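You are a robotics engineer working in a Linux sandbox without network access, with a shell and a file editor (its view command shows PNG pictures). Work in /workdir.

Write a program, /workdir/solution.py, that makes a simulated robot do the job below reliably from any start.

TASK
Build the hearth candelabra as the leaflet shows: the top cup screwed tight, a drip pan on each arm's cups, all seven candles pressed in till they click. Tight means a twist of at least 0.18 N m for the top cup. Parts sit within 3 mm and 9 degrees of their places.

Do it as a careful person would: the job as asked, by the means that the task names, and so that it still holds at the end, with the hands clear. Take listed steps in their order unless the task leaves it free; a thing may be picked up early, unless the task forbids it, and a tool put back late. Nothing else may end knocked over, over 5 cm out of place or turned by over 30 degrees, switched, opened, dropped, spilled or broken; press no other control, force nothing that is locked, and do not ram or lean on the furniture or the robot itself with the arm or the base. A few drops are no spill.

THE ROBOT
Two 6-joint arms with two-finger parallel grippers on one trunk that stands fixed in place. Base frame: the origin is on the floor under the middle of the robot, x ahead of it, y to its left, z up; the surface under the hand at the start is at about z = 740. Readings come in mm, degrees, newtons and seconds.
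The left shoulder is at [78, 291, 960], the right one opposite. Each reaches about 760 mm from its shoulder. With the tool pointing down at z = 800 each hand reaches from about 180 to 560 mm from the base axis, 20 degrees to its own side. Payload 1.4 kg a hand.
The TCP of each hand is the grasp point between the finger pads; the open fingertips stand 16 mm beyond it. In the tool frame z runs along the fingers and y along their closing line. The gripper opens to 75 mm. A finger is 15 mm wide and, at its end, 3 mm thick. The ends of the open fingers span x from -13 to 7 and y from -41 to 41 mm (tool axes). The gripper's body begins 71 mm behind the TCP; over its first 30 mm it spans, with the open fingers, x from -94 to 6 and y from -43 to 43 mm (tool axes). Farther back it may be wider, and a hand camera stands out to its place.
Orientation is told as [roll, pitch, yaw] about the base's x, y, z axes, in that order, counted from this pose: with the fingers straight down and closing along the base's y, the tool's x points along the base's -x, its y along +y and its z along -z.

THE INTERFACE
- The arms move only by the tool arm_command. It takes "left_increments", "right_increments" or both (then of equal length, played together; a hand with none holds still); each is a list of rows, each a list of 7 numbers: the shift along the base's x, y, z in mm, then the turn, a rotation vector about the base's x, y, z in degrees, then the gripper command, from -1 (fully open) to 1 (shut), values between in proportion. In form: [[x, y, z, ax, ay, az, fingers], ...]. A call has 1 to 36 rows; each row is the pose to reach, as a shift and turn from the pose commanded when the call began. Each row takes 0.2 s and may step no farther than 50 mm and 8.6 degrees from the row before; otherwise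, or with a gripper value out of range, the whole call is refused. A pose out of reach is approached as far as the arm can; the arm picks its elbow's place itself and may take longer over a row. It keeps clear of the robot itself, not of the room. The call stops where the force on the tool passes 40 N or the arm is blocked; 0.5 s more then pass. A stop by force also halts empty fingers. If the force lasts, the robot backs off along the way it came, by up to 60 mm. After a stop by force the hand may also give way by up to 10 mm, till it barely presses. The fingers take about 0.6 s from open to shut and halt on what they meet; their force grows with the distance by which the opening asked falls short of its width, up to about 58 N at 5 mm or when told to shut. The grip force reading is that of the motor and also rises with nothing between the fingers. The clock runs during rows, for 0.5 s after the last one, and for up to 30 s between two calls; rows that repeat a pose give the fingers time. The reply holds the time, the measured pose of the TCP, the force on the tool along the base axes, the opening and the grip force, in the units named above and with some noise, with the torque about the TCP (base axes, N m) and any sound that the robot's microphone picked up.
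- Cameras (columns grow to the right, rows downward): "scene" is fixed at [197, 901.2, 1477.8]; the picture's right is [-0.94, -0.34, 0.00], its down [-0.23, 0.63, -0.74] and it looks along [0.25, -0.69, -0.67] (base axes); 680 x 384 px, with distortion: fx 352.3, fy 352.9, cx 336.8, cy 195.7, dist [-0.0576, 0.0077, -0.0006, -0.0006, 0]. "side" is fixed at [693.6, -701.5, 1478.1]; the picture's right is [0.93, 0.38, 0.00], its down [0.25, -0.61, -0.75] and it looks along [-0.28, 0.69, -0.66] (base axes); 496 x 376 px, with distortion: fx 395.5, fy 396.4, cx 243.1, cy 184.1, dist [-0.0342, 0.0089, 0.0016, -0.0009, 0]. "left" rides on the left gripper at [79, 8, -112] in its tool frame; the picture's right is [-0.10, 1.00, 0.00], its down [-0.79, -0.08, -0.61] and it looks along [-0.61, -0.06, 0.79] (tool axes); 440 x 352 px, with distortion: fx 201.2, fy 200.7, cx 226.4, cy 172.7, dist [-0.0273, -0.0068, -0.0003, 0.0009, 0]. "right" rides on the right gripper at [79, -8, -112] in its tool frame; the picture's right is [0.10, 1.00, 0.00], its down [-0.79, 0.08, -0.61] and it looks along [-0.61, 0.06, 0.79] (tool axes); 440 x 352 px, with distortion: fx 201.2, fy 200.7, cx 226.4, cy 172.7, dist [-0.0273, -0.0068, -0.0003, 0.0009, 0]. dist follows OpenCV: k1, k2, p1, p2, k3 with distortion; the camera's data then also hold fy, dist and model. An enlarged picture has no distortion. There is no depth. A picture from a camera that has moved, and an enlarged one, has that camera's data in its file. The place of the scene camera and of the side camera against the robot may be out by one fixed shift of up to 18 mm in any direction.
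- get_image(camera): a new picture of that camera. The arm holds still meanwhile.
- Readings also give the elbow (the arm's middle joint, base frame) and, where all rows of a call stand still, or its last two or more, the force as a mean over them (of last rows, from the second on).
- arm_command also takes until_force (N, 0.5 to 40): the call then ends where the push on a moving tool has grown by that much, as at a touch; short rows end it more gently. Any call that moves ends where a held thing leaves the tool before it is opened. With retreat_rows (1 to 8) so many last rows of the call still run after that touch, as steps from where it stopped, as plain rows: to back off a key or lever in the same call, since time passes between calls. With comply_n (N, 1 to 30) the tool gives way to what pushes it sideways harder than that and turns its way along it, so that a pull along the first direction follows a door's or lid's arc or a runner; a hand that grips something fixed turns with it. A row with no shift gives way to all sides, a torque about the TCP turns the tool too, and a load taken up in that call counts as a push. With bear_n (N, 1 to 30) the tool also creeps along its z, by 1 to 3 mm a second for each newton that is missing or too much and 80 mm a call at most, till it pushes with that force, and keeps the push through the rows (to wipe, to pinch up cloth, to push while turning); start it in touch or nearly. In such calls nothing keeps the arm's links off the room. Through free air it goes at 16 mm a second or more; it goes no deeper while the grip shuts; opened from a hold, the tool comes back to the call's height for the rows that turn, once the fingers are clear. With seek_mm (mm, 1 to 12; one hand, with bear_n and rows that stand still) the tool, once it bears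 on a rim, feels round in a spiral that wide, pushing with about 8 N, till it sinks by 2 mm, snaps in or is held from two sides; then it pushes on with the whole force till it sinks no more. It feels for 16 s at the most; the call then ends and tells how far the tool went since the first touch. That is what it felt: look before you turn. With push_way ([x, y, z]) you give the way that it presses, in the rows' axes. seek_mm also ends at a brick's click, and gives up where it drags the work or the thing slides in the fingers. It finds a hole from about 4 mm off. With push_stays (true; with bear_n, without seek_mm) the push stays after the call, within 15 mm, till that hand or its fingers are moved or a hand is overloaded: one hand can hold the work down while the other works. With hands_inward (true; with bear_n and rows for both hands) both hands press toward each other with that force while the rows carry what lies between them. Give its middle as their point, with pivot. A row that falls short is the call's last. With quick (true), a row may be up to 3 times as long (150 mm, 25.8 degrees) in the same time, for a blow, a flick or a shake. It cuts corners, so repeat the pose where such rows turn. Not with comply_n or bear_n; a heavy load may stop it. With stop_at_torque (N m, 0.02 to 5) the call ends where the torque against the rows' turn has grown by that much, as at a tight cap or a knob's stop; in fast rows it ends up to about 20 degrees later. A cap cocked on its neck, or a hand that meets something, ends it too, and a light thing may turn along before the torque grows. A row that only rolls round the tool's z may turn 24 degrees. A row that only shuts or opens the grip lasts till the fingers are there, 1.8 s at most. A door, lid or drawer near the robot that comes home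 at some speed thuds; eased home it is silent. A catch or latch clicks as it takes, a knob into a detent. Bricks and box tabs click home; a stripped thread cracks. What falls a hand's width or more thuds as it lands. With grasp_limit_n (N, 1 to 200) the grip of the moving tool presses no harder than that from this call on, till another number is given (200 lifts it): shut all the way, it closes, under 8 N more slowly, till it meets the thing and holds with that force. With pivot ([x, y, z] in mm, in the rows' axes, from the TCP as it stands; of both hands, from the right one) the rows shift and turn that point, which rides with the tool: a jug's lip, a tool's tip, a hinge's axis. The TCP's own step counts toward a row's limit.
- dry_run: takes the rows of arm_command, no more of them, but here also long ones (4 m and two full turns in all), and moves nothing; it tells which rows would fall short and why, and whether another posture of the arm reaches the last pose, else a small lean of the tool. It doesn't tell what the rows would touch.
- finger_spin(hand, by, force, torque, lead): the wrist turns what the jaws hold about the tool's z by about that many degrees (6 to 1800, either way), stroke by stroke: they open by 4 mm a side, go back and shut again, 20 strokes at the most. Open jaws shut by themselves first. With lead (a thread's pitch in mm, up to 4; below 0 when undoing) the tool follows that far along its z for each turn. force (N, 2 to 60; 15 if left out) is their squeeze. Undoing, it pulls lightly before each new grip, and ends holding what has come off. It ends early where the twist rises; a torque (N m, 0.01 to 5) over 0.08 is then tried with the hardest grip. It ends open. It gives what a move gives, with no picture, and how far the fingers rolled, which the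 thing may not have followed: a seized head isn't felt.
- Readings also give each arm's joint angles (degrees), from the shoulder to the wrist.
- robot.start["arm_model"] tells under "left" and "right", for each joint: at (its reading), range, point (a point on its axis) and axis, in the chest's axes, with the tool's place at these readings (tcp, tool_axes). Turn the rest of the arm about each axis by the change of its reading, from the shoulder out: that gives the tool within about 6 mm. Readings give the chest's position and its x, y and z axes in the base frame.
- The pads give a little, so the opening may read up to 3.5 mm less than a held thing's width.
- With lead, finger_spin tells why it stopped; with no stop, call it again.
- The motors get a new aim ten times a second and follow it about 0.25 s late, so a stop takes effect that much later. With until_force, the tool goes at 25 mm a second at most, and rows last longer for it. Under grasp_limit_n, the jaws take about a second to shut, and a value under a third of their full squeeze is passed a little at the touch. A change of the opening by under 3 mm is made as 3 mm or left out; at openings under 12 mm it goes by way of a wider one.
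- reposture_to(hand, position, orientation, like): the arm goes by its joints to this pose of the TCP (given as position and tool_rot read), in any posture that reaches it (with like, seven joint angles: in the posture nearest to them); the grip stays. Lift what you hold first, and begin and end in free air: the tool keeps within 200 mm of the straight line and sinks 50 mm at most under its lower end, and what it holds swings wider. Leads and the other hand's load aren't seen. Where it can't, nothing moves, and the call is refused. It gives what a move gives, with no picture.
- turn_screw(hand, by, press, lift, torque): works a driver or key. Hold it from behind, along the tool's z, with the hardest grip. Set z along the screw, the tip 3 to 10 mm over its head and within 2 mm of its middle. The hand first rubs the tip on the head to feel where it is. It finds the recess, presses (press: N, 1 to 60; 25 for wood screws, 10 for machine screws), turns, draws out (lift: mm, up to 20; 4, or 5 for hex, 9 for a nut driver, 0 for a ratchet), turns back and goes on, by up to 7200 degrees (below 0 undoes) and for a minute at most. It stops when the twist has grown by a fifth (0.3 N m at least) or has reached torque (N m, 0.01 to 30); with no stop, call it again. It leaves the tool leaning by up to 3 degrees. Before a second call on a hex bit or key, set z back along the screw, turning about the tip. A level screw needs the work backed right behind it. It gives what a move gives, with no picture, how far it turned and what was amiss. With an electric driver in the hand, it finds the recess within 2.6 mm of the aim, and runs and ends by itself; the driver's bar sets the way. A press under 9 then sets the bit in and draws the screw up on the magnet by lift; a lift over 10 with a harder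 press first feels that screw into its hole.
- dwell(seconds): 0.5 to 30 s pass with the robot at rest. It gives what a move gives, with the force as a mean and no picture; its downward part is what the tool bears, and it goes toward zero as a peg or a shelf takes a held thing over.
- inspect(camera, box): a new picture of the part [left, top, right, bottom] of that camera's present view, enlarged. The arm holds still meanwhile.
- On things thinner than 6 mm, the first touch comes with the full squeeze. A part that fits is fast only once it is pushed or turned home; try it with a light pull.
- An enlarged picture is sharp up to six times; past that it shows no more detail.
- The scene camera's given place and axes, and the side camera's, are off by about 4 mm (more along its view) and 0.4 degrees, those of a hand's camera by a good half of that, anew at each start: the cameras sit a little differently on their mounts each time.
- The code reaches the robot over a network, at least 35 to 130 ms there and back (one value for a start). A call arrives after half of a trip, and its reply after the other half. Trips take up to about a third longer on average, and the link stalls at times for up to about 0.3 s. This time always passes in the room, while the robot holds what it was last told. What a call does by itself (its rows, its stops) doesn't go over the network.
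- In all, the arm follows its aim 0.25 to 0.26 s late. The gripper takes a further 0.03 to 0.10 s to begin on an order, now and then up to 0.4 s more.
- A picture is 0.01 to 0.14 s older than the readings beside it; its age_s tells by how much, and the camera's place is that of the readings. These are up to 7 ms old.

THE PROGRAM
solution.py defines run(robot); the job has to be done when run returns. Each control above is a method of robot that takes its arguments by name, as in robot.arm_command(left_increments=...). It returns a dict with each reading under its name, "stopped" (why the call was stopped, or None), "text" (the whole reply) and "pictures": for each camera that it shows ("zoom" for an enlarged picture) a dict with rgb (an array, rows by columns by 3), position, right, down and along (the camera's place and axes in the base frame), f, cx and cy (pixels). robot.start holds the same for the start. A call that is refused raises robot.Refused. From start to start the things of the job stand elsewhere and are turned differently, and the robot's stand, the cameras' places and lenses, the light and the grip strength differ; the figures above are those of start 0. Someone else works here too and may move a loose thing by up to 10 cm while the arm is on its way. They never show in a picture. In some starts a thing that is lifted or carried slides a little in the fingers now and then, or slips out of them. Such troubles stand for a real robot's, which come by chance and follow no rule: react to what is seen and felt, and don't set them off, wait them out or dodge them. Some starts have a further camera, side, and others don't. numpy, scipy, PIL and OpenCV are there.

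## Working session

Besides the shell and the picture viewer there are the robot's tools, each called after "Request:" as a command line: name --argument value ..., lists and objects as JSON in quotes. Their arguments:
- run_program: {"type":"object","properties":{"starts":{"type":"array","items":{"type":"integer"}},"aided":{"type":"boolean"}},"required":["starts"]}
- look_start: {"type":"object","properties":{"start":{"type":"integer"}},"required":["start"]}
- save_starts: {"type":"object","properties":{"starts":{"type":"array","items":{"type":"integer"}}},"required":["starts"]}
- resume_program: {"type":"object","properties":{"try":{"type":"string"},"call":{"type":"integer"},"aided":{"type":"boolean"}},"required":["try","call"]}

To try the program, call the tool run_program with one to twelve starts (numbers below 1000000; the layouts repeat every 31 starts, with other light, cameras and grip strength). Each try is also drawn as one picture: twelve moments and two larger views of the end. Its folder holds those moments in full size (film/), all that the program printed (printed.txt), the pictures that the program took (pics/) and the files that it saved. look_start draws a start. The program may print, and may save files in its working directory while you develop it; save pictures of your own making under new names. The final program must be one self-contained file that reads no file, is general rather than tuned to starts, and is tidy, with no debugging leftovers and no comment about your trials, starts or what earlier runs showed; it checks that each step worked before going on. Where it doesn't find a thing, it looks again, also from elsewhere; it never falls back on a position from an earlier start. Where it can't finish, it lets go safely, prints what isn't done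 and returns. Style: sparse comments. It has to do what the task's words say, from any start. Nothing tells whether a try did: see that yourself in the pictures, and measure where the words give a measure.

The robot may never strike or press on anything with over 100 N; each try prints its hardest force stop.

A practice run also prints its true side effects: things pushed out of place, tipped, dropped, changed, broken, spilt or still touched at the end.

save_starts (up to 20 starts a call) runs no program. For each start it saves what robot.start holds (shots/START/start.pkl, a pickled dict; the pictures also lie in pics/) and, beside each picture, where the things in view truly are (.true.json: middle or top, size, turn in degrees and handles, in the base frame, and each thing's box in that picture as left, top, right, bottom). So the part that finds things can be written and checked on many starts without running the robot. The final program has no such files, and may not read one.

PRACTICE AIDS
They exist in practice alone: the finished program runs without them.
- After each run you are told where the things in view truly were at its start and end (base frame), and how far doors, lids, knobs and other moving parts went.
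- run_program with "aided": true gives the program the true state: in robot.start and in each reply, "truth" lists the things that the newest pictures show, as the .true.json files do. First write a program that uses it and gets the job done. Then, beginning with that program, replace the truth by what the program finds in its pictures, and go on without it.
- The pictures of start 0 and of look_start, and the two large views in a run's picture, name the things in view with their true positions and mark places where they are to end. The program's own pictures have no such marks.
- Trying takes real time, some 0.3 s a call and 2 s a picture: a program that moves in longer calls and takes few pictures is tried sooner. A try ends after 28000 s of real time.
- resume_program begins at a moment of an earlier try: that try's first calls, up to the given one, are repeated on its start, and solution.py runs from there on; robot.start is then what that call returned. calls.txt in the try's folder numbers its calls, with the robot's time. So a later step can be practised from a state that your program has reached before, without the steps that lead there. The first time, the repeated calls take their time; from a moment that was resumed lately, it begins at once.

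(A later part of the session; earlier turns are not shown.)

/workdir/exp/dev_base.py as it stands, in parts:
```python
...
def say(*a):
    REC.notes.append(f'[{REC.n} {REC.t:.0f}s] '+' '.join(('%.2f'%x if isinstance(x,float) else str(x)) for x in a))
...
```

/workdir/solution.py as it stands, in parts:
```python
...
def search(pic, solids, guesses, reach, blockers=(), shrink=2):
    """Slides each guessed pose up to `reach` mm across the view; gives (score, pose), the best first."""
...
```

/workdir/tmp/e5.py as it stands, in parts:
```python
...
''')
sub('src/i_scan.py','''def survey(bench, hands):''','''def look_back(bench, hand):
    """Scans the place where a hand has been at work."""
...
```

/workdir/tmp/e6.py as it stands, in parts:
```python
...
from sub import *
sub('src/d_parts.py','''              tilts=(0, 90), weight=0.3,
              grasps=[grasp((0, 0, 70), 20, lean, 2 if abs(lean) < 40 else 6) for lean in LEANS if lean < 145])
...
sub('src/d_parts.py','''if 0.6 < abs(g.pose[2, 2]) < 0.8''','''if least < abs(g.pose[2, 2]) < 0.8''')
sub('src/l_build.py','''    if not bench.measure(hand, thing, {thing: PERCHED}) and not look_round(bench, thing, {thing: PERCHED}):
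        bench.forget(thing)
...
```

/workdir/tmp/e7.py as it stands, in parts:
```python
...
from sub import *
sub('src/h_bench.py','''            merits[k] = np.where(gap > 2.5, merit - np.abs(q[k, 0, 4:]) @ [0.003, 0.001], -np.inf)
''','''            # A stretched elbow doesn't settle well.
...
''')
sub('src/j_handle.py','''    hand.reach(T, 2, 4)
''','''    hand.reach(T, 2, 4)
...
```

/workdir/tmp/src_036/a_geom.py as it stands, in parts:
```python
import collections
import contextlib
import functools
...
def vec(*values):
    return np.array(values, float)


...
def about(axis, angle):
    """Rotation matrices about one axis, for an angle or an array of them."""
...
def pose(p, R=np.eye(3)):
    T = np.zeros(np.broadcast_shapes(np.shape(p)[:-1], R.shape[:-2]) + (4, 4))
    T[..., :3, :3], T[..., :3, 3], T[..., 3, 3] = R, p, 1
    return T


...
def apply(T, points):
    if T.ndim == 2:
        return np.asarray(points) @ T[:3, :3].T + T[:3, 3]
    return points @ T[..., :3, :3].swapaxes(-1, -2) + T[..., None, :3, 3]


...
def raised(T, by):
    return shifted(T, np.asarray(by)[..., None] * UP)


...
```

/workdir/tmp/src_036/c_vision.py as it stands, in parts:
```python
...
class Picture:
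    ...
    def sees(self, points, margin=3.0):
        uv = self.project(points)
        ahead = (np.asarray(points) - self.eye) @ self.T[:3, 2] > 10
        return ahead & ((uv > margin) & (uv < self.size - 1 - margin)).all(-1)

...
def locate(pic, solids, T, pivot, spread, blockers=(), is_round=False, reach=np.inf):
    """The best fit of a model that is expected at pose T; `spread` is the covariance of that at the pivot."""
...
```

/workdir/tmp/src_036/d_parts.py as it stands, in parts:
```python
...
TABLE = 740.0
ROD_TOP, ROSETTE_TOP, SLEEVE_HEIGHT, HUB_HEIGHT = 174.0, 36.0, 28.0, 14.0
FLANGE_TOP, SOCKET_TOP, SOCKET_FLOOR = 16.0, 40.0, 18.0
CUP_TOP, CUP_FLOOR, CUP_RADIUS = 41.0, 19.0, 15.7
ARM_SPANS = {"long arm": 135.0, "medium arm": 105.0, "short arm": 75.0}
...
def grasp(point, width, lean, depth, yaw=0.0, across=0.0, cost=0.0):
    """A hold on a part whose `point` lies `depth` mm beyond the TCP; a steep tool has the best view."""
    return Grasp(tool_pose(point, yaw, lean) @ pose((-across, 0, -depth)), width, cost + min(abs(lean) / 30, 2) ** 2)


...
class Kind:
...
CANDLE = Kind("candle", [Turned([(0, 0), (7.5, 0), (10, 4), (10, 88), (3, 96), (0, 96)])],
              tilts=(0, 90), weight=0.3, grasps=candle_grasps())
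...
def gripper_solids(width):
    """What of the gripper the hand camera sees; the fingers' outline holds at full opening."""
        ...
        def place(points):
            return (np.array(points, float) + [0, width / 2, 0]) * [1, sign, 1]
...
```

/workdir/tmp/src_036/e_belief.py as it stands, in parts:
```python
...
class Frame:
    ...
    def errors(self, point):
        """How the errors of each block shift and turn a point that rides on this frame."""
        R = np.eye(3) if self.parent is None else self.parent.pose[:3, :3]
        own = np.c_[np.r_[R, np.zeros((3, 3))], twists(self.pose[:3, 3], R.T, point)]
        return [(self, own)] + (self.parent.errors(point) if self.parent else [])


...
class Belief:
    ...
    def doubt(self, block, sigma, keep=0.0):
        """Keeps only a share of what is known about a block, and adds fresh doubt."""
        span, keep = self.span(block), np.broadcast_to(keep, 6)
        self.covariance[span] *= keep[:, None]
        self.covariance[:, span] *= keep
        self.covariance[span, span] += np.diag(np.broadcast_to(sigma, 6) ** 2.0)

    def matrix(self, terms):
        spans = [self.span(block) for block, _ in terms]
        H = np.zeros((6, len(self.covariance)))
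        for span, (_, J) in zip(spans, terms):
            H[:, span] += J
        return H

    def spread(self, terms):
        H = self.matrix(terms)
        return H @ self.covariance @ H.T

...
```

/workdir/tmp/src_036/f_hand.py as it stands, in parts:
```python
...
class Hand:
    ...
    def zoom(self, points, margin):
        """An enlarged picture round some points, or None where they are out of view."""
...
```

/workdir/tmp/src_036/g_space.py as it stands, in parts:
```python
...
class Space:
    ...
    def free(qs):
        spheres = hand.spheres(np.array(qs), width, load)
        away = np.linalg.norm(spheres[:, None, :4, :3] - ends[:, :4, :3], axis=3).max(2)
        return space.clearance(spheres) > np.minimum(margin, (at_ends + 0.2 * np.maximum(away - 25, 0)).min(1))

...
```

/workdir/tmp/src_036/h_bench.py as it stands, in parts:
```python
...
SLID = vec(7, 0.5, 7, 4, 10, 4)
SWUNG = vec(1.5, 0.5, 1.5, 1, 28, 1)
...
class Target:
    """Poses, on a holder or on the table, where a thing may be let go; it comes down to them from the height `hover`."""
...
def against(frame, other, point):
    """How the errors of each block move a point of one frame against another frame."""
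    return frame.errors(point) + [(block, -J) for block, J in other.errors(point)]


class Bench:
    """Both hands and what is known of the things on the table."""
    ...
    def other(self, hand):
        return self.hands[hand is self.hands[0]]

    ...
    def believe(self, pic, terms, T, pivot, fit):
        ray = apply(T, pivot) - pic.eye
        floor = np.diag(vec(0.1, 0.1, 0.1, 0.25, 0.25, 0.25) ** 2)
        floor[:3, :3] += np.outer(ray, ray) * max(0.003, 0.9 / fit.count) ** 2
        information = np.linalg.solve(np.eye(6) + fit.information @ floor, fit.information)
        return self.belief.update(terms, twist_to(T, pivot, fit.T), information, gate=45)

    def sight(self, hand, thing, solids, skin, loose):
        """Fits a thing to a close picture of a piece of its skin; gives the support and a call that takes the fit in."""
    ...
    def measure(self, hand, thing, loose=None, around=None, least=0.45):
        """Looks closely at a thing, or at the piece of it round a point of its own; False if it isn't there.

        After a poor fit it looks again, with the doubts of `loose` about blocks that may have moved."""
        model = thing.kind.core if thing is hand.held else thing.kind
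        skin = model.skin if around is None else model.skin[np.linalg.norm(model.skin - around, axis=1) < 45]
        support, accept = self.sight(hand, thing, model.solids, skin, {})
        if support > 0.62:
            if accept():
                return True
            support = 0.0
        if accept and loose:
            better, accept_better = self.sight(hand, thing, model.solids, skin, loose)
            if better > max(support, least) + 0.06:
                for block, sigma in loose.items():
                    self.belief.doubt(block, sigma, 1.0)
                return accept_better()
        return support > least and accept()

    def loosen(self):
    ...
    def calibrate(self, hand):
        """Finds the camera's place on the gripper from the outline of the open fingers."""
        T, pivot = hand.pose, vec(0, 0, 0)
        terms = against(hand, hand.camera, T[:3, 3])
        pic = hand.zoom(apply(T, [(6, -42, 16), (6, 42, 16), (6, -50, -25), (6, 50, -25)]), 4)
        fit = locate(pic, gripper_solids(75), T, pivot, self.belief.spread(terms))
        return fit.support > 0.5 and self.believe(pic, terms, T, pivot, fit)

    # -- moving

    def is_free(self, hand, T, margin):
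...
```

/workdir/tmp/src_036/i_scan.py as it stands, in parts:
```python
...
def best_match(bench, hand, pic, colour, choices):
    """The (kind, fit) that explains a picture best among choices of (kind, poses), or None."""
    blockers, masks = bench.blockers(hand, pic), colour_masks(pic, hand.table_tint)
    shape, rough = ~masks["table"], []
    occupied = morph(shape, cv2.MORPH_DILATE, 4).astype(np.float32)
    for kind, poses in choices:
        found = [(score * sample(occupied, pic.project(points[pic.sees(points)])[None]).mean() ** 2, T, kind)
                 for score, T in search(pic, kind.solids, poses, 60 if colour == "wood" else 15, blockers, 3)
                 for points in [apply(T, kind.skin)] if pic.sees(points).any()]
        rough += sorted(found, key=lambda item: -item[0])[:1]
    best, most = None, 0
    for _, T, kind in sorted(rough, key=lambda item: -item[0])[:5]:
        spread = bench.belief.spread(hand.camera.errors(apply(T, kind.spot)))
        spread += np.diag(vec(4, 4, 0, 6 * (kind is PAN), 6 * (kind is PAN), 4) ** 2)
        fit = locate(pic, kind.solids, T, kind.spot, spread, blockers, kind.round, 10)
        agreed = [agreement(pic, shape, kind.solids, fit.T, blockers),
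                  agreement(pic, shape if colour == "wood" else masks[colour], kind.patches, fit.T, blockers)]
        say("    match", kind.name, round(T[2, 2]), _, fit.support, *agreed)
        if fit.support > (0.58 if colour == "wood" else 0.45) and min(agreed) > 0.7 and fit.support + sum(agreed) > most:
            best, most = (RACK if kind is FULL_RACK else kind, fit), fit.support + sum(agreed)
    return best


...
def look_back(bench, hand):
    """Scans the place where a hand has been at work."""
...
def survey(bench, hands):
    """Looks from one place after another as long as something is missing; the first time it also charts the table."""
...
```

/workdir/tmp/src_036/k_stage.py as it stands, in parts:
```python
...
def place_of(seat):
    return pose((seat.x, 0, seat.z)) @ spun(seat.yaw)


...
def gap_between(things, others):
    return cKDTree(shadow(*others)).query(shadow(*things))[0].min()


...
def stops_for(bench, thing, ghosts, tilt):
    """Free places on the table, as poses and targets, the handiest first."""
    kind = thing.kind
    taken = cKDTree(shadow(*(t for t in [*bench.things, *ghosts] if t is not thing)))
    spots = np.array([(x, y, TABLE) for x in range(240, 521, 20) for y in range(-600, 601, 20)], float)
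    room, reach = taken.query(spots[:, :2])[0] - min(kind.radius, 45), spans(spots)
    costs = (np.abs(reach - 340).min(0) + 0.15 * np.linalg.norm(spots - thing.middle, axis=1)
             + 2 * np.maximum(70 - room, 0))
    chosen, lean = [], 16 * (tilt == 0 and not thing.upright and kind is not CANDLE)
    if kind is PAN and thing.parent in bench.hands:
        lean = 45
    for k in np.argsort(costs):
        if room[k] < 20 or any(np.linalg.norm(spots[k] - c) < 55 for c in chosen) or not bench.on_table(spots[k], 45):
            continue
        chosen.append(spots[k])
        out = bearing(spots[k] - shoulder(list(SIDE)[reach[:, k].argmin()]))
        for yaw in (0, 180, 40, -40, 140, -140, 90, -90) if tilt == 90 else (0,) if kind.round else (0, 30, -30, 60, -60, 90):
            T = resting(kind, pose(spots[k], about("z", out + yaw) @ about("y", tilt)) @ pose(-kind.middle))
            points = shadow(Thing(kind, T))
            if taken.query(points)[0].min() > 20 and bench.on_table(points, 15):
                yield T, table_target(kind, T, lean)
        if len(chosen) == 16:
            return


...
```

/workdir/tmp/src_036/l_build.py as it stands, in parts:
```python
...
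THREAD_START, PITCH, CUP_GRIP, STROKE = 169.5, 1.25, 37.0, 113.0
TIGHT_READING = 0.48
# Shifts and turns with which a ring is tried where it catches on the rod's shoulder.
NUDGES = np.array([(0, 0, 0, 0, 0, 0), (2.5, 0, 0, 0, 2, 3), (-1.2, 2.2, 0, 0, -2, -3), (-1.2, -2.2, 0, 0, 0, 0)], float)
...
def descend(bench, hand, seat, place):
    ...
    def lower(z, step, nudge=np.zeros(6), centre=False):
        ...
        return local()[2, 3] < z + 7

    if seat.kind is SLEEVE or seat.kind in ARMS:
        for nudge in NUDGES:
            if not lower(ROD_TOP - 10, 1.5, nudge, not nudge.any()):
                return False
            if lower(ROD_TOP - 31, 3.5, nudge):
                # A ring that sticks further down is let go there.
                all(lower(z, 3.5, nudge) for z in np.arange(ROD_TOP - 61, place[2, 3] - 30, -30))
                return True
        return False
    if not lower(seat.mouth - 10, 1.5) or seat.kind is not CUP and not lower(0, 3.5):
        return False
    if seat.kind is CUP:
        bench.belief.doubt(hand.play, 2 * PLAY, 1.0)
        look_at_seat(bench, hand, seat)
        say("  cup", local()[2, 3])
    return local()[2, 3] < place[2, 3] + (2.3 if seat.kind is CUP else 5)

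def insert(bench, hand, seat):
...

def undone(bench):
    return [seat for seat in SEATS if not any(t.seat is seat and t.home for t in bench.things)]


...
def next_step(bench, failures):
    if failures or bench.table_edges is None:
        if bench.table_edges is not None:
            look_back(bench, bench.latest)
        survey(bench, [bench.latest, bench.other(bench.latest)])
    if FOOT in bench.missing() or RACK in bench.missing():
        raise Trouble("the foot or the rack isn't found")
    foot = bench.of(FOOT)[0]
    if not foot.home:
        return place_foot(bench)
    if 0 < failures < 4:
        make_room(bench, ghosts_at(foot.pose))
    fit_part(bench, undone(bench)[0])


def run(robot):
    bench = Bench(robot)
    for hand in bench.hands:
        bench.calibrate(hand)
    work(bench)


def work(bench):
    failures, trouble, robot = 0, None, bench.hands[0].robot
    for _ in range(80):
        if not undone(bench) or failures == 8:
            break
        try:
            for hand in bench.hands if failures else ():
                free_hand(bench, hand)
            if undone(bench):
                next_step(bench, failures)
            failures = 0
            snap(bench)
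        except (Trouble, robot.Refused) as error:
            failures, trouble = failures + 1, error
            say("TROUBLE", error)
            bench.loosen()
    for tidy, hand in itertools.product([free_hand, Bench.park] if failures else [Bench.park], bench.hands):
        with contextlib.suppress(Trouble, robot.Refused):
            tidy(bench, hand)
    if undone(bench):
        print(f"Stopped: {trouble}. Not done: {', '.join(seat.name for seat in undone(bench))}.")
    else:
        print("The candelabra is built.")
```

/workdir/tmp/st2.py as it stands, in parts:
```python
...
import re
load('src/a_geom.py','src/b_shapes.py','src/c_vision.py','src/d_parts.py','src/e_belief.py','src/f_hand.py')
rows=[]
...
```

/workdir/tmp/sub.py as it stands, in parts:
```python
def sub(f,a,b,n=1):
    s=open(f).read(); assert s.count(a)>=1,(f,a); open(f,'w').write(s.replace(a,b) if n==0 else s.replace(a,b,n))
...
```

```bash
cd /workdir && cat tmp/sub.py && cat > tmp/e8.py <<'P'
import sys; sys.path.insert(0,'tmp')
from sub import sub
sub('src/h_bench.py','''        if support > 0.62:
            if accept():
                return True
            support = 0.0
        if accept and loose:
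            better, accept_better = self.sight(hand, thing, model.solids, skin, loose)
            if better > max(support, least) + 0.06:
                for block, sigma in loose.items():
                    self.belief.doubt(block, sigma, 1.0)
                return accept_better()
        return support > least and accept()
''','''        clear = support > 0.62
        if clear and accept():
            return True
        if accept and loose:
            better, accept_better = self.sight(hand, thing, model.solids, skin, loose)
            if clear or better > max(support, least) + 0.06:
                for block, sigma in loose.items():
                    self.belief.doubt(block, sigma, 1.0)
                return accept_better() if better > support - 0.1 else accept()
        return support > least and accept()
''')
sub('src/h_bench.py','''        After a poor fit it looks again, with the doubts of `loose` about blocks that may have moved."""''',
'''        After a poor or surprising fit it looks again, with the doubts of `loose` about blocks that may have moved."""''')
sub('src/l_build.py','''def run(robot):
    bench = Bench(robot)
    for hand in bench.hands:
        bench.calibrate(hand)
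    work(bench)


def work(bench):
    failures, trouble, robot = 0, None, bench.hands[0].robot
    for _ in range(80):
        if not undone(bench) or failures == 8:
            break
''','''def work(bench):
    """Takes one step after another; after a failure it frees the hands, looks again and goes on from what it sees."""
    failures, trouble = 0, None
    for _ in range(MOST_STEPS):
        if not undone(bench) or failures == MOST_FAILURES:
            break
''')
sub('src/l_build.py','''        except (Trouble, robot.Refused) as error:
            failures, trouble = failures + 1, error
            say("TROUBLE", error)
''','''        except Exception as error:
            failures, trouble = failures + 1, error
            say("TROUBLE", error, "" if isinstance(error, Trouble) else "BUG " + traceback.format_exc()[-700:])
''')
sub('src/l_build.py','''        with contextlib.suppress(Trouble, robot.Refused):
            tidy(bench, hand)
''','''        with contextlib.suppress(Exception):
            tidy(bench, hand)
''')
sub('src/l_build.py','''        print("The candelabra is built.")
''','''        print("The candelabra is built.")


def run(robot):
    work(Bench(robot))
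''')
sub('src/l_build.py','''def undone(bench):''','''MOST_STEPS, MOST_FAILURES = 100, 12


def undone(bench):''')
sub('src/l_build.py','''    if failures or bench.table_edges is None:
        if bench.table_edges is not None:
            look_back(bench, bench.latest)
        survey(bench, [bench.latest, bench.other(bench.latest)])
''','''    if bench.table_edges is None:
        for hand in bench.hands:
            bench.calibrate(hand)
        survey(bench, bench.hands)
    elif failures:
        look_back(bench, bench.latest)
        survey(bench, [bench.latest, bench.other(bench.latest)])
''')
sub('src/h_bench.py','''        T, pivot = hand.pose, vec(0, 0, 0)
        terms = against(hand, hand.camera, T[:3, 3])
        pic = hand.zoom(apply(T, [(6, -42, 16), (6, 42, 16), (6, -50, -25), (6, 50, -25)]), 4)
        fit = locate(pic, gripper_solids(75), T, pivot, self.belief.spread(terms))
        return fit.support > 0.5 and self.believe(pic, terms, T, pivot, fit)
''','''        T, pivot = hand.pose, vec(0, 0, 0)
        terms = against(hand, hand.camera, T[:3, 3])
        for margin in (4, 8, 12):
            pic = hand.zoom(apply(T, [(6, -42, 16), (6, 42, 16), (6, -50, -25), (6, 50, -25)]), margin)
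            fit = locate(pic, gripper_solids(75), T, pivot, self.belief.spread(terms))
            if fit.support > 0.5 and self.believe(pic, terms, T, pivot, fit):
                break
''')
P
python3 tmp/e8.py; grep -h "fit gripper" runs/029_*/notes.txt runs/033_*/notes.txt runs/036_*/notes.txt | awk '{print $6}' | sort | uniq -c | head -30; cat tmp/rehearse.py
```

```text
def sub(f,a,b,n=1):
    s=open(f).read(); assert s.count(a)>=1,(f,a); open(f,'w').write(s.replace(a,b) if n==0 else s.replace(a,b,n))
def cut(f,a,b,new):
    s=open(f).read(); i=s.index(a); j=s.index(b,i+1) if b else len(s); open(f,'w').write(s[:i]+new+s[j:])
      1 0.87
      2 0.88
      1 0.90
      2 0.91
      3 0.92
      7 0.93
     10 0.94
     11 0.95
     14 0.96
      5 0.97
      6 0.98
      2 0.99
"""offline rehearsal of the whole job with perfect sight: rehearse.py n..."""
import sys,time; sys.path.insert(0,'/workdir/tmp')
import fake,lay,pickle; g=fake.g; np=g['np']
g['snap']=lambda *a:None
def rehearse(n,show=False):
    r=fake.R(n%31); R=g['REC']=g['Rec'](r); b=g['Bench'](R); g['from_truth'](b,n); fake.R.bench=b; t0=time.time()
    if n>=31:
        rng=np.random.default_rng(n); d=rng.normal(0,18,2)
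        b.table_edges[:,2]-=b.table_edges[:,:2]@d
        for t in b.things:
            if t.parent is None: t.T=g['displaced'](t.T,t.kind.middle,np.r_[d+rng.normal(0,3,2),0,0,0,rng.uniform(-180,180) if t.kind in(g['CUP'],g['FOOT']) else rng.normal(0,2)])
    e=b.table_edges[:,2]; b.walls=[(g['pose']((e[0]+470,(e[1]-e[2])/2+40,740),g['about']('y',20))@g['pose']((150,0,0)),g['vec'](150,190,260),0.0)]
    before=pickle.loads(pickle.dumps([(t.kind.name,t.pose) for t in b.things])); kinds={k.name:k for k in g['KINDS_ALL']}
    import io,contextlib; out=io.StringIO()
    with contextlib.redirect_stdout(out): g['work'](b)
    N=R.notes; open(f'/tmp/fake/notes{n}.txt','w').write('\n'.join(N))
    moves=[x.split('MOVE ')[1].split(' [')[0] for x in N if 'MOVE' in x]; worst=sorted((float(x.split()[-2]),x.split('FIT ')[1].split(' [')[0],x.split()[-1]) for x in N if '] FIT' in x)[:2]
    f=b.of(g['FOOT'])[0].pose
    print(n,out.getvalue().strip()[:90],f[:2,3].round(),round(g['bearing'](f[:3,0])),'moves',len(moves),[m for m in moves if m not in('drip pan','sleeve','foot')],worst,{x.split('TROUBLE')[1] for x in N if 'TROUBLE' in x} or '','%.0fs'%(time.time()-t0),flush=True)
    return lay.plan_view(g,[g['Thing'](kinds[k],T) for k,T in before],n,extra=g['ghosts_at'](f)[:14])
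if __name__=='__main__':
    from multiprocessing import Pool
    ns=[int(a) for a in sys.argv[1:]] if len(sys.argv)!=3 else range(int(sys.argv[1]),int(sys.argv[2]))
    with Pool(2) as p: lay.grid(p.map(rehearse,ns,1),4)
```

```bash
cd /workdir && cat > final.sh <<'S'
#!/bin/bash
# writes the final program (no say/snap lines) to the file given, default solution.py
cd /workdir; python3 - "${1:-solution.py}" <<'P'
import sys,glob,re,ast,collections
src='\n\n'.join(open(f).read().strip('\n')+'\n' for f in sorted(glob.glob('src/*.py')))
out=''.join(l for l in src.splitlines(True) if not re.match(r'\s*(say|snap)\(',l))
tree=ast.parse(out); open(sys.argv[1],'w').write(out)
assert not re.search(r'\b(say|snap|traceback|open|pickle)\b[(.]',out)
loads=collections.Counter(n.id for n in ast.walk(tree) if isinstance(n,ast.Name) and isinstance(n.ctx,ast.Load))
attrs=collections.Counter(n.attr for n in ast.walk(tree) if isinstance(n,ast.Attribute) and isinstance(n.ctx,ast.Load))
for n in tree.body:
    names=[n.name] if isinstance(n,(ast.FunctionDef,ast.ClassDef)) else [a.asname or a.name for a in n.names] if isinstance(n,(ast.Import,ast.ImportFrom)) else [x.id for x in ast.walk(n) if isinstance(x,ast.Name) and isinstance(x.ctx,ast.Store)]
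    for x in names:
        if not loads[x] and x!='run': print('unused global',x)
for n in ast.walk(tree):
    if isinstance(n,ast.ClassDef):
        for m in n.body:
            if isinstance(m,ast.FunctionDef) and not attrs[m.name] and not m.name.startswith('__'): print('unused method',m.name)
    if isinstance(n,ast.Attribute) and isinstance(n.ctx,ast.Store) and not attrs[n.attr]: print('unused attr',n.attr)
    if isinstance(n,ast.FunctionDef):
        ld={x.id for x in ast.walk(n) if isinstance(x,ast.Name) and isinstance(x.ctx,ast.Load)}
        for x in {x.id for x in ast.walk(n) if isinstance(x,ast.Name) and isinstance(x.ctx,ast.Store)}|{a.arg for a in n.args.args}:
            if x not in ld and x not in('_','self'): print('unused local',n.name,x)
L=out.splitlines()
print(len(L),'lines;',sum(len(l)>120 for l in L),'over 120; longest',max(map(len,L)),'; comments',sum(l.strip().startswith('#') for l in L))
for i,l in enumerate(L):
    if len(l)>120: print(i+1,len(l),l.strip()[:150])
P
S
chmod +x final.sh; ./final.sh /tmp/final.py
```

```text
unused global CUP_RADIUS
unused local chart grid
unused local edges eye
2242 lines; 15 over 120; longest 126 ; comments 32
535 121 grasps = [grasp((x, 0, 9), 12, lean, 10, cost=abs(x - 30) / 40) for x in (-30, 27, 36) for lean in range(-30, 46, 5)]
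558 124 lying = [grasp((0, 0, z), 20, lean, 6, cost=1.5) for z in (15, 48, 84) for lean in (-60, 45, 60, 75, 90, 105, 120, 135)]
1071 121 """Poses, on a holder or on the table, where a thing may be let go; it comes down to them from the height `hover`."""
1173 121 """Fits a thing to a close picture of a piece of its skin; gives the support and a call that takes the fit in."""
1354 121 if fit.support > (0.58 if colour == "wood" else 0.45) and min(agreed) > 0.7 and fit.support + sum(agreed) > most:
1453 123 bench.walls.append((pose((strip.min(), y, TABLE), about("y", 20)) @ pose((150, 0, 0)), vec(150, 25, 260), 0.0))
1572 121 return any(bench.measure(hand, thing, {thing: loose}, least=least) for loose, least in ((SLID, 0.55), (SWUNG, 0.45)))
1698 126 for yaw in (0, 180, 40, -40, 140, -140, 90, -90) if tilt == 90 else (0,) if kind.round else (0, 30, -30, 60, -60, 90):
1736 122 return gap_between([thing], ghosts) > 12 and (not free or bool(hemmed) and hemmed.merit > min(free.merit - 0.6, -1.2))
1889 121 NUDGES = np.array([(0, 0, 0, 0, 0, 0), (2.5, 0, 0, 0, 2, 3), (-1.2, 2.2, 0, 0, -2, -3), (-1.2, -2.2, 0, 0, 0, 0)], float)
1898 121 return Target(holder, raised(place_of(seat), drops)[:, None] @ seat.kind.spins, seat.mouth + 14, drops[:, None] / 15,
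1930 122 if np.linalg.norm(error[:2]) < seat.tolerance * (1 + attempt / 8) and np.linalg.norm(error[3:]) < 1.5 and attempt:
2011 122 """Rolls the upright tool round the rod to an angle, counted from the arm's plane; False where the torque stops it."""
2089 124 """Lets the held part go at its seat and lifts the hand off it. A candle has to have clicked; the cup is still loose."""
2181 124 """Gets a hand empty and away from the things; a part that is in its seat, or may have fallen into it, is left there."""
```

```bash
cd /workdir && grep -rn "CUP_RADIUS" src exp tmp/*.py | head -5; cat > tmp/e9.py <<'P'
import sys; sys.path.insert(0,'tmp')
from sub import sub
sub('src/a_geom.py','import collections\n','''"""Builds the hearth candelabra.

The hand cameras fit edge models of the parts, and a Kalman filter tracks the parts together with the arms' errors.
Lengths are in millimetres, angles in degrees and forces in newtons; a pose is a 4 x 4 matrix.
"""

import collections
''')
sub('src/d_parts.py','CUP_TOP, CUP_FLOOR, CUP_RADIUS = 41.0, 19.0, 15.7','CUP_TOP, CUP_FLOOR = 41.0, 19.0')
sub('src/d_parts.py','''    grasps = [grasp((x, 0, 9), 12, lean, 10, cost=abs(x - 30) / 40) for x in (-30, 27, 36) for lean in range(-30, 46, 5)]
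''','''    grasps = [grasp((x, 0, 9), 12, lean, 10, cost=abs(x - 30) / 40)
              for x in (-30, 27, 36) for lean in range(-30, 46, 5)]
''')
sub('src/d_parts.py','''    lying = [grasp((0, 0, z), 20, lean, 6, cost=1.5) for z in (15, 48, 84) for lean in (-60, 45, 60, 75, 90, 105, 120, 135)]
''','''    lying = [grasp((0, 0, z), 20, lean, 6, cost=1.5) for z in (15, 48, 84) for lean in (-60, *range(45, 136, 15))]
''')
sub('src/h_bench.py','''    """Poses, on a holder or on the table, where a thing may be let go; it comes down to them from the height `hover`."""''',
'''    """Poses, on a holder or on the table, where a thing may be let go; it comes down from the height `hover`."""''')
sub('src/h_bench.py','''        """Fits a thing to a close picture of a piece of its skin; gives the support and a call that takes the fit in."""''',
'''        """Fits a thing to a close picture of a piece of its skin; gives the support and a call that accepts the fit."""''')
sub('src/i_scan.py','''    best, most = None, 0
''','''    best, most, least = None, 0, 0.58 if colour == "wood" else 0.45
''')
sub('src/i_scan.py','''        if fit.support > (0.58 if colour == "wood" else 0.45) and min(agreed) > 0.7 and fit.support + sum(agreed) > most:
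''','''        if fit.support > least and min(agreed) > 0.7 and fit.support + sum(agreed) > most:
''')
sub('src/i_scan.py','''            bench.walls.append((pose((strip.min(), y, TABLE), about("y", 20)) @ pose((150, 0, 0)), vec(150, 25, 260), 0.0))
''','''            face = pose((strip.min(), y, TABLE), about("y", 20))
            bench.walls.append((face @ pose((150, 0, 0)), vec(150, 25, 260), 0.0))
''')
sub('src/j_handle.py','''    return any(bench.measure(hand, thing, {thing: loose}, least=least) for loose, least in ((SLID, 0.55), (SWUNG, 0.45)))
''','''    return bench.measure(hand, thing, {thing: SLID}, least=0.55) or bench.measure(hand, thing, {thing: SWUNG})
''')
sub('src/k_stage.py','''        for yaw in (0, 180, 40, -40, 140, -140, 90, -90) if tilt == 90 else (0,) if kind.round else (0, 30, -30, 60, -60, 90):
''','''        for yaw in yaws:
''')
sub('src/k_stage.py','''        lean = 45
    for k in np.argsort(costs):
''','''        lean = 45
    yaws = (0,) if kind.round else (0, 30, -30, 60, -60, 90)
    if tilt == 90:
        yaws = (0, 180, 40, -40, 140, -140, 90, -90)
    for k in np.argsort(costs):
''')
sub('src/k_stage.py','''    return gap_between([thing], ghosts) > 12 and (not free or bool(hemmed) and hemmed.merit > min(free.merit - 0.6, -1.2))
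''','''    takable = free is None or hemmed is not None and hemmed.merit > min(free.merit - 0.6, -1.2)
    return takable and gap_between([thing], ghosts) > 12
''')
sub('src/l_build.py','''NUDGES = np.array([(0, 0, 0, 0, 0, 0), (2.5, 0, 0, 0, 2, 3), (-1.2, 2.2, 0, 0, -2, -3), (-1.2, -2.2, 0, 0, 0, 0)], float)''',
'''NUDGES = [np.zeros(6), vec(2.5, 0, 0, 0, 2, 3), vec(-1.2, 2.2, 0, 0, -2, -3), vec(-1.2, -2.2, 0, 0, 0, 0)]''')
sub('src/l_build.py','''    return Target(holder, raised(place_of(seat), drops)[:, None] @ seat.kind.spins, seat.mouth + 14, drops[:, None] / 15,
                  push=22.0 * (seat.kind is CANDLE))
''','''    places = raised(place_of(seat), drops)[:, None] @ seat.kind.spins
    return Target(holder, places, seat.mouth + 14, drops[:, None] / 15, push=22.0 * (seat.kind is CANDLE))
''')
sub('src/l_build.py','''        if np.linalg.norm(error[:2]) < seat.tolerance * (1 + attempt / 8) and np.linalg.norm(error[3:]) < 1.5 and attempt:
            break
        if np.linalg.norm(error[:2]) > 10:
''','''        aside, askew = np.linalg.norm(error[:2]), np.linalg.norm(error[3:])
        if attempt and aside < seat.tolerance * (1 + attempt / 8) and askew < 1.5:
            break
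        if aside > 10:
''')
sub('src/l_build.py','''    """Rolls the upright tool round the rod to an angle, counted from the arm's plane; False where the torque stops it."""''',
'''    """Rolls the upright tool round the rod to an angle from the arm's plane; False where the torque stops it."""''')
sub('src/l_build.py','''    """Lets the held part go at its seat and lifts the hand off it. A candle has to have clicked; the cup is still loose."""''',
'''    """Lets the held part go at its seat and lifts the hand. A candle has to have clicked; the cup is still loose."""''')
sub('src/l_build.py','''    """Gets a hand empty and away from the things; a part that is in its seat, or may have fallen into it, is left there."""''',
'''    """Gets a hand empty and clear; a part that is in its seat, or may have fallen into it, is left there."""''')
sub('src/l_build.py','''                all(lower(z, 3.5, nudge) for z in np.arange(ROD_TOP - 61, place[2, 3] - 30, -30))
                return True
''','''                for z in np.arange(ROD_TOP - 61, place[2, 3] - 30, -30):
                    if not lower(z, 3.5, nudge):
                        break
                return True
''')
sub('src/l_build.py','''TIGHT_READING = 0.48
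''','''# The torque reading includes the wrist's friction, so it is taken well past the twist that counts as tight.
TIGHT_READING = 0.48
''')
P
python3 tmp/e9.py; ./final.sh /tmp/final.py; grep -n "CUP_RADIUS" tmp/*.py exp/*.py | head -3; ./build.sh src/*.py exp/dev_base.py; export OMP_NUM_THREADS=1 OPENBLAS_NUM_THREADS=1; time python3 tmp/rehearse.py 31 37 2>&1 | cut -c1-200
```

```text
src/d_parts.py:6:CUP_TOP, CUP_FLOOR, CUP_RADIUS = 41.0, 19.0, 15.7
unused local chart grid
unused local edges eye
2258 lines; 0 over 120; longest 120 ; comments 33
tmp/e9.py:11:sub('src/d_parts.py','CUP_TOP, CUP_FLOOR, CUP_RADIUS = 41.0, 19.0, 15.7','CUP_TOP, CUP_FLOOR = 41.0, 19.0')
31 The candelabra is built. [320.  20.] 60 moves 5 ['top cup'] [(-1.64, 'sleeve 1', '0.44'), (-1.55, 'long arm', '0.26')]  13s
32 The candelabra is built. [410. 160.] 0 moves 4 ['top cup'] [(-2.04, 'candle in the top cup', '1.78'), (-2.04, 'candle on the short arm', '1.78')]  15s
33 The candelabra is built. [350.  80.] 90 moves 5 ['top cup'] [(-1.72, 'candle on the short arm', '1.36'), (-1.61, 'sleeve 1', '0.44')]  13s
34 The candelabra is built. [335. 180.] 60 moves 3 ['top cup', 'top cup'] [(-1.63, 'candle in the top cup', '1.36'), (-1.63, 'candle on the short arm', '1.36')]  12s
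36 The candelabra is built. [320. -20.] 60 moves 4 ['top cup'] [(-2.53, 'sleeve 3', '1.78'), (-2.01, 'sleeve 2', '0.69')]  10s
35 The candelabra is built. [320.  20.] 60 moves 3 ['top cup'] [(-1.64, 'sleeve 1', '0.44'), (-1.4, 'sleeve 3', '0.69')]  12s
real	0m38.400s
user	1m14.358s
sys	0m0.821s
```

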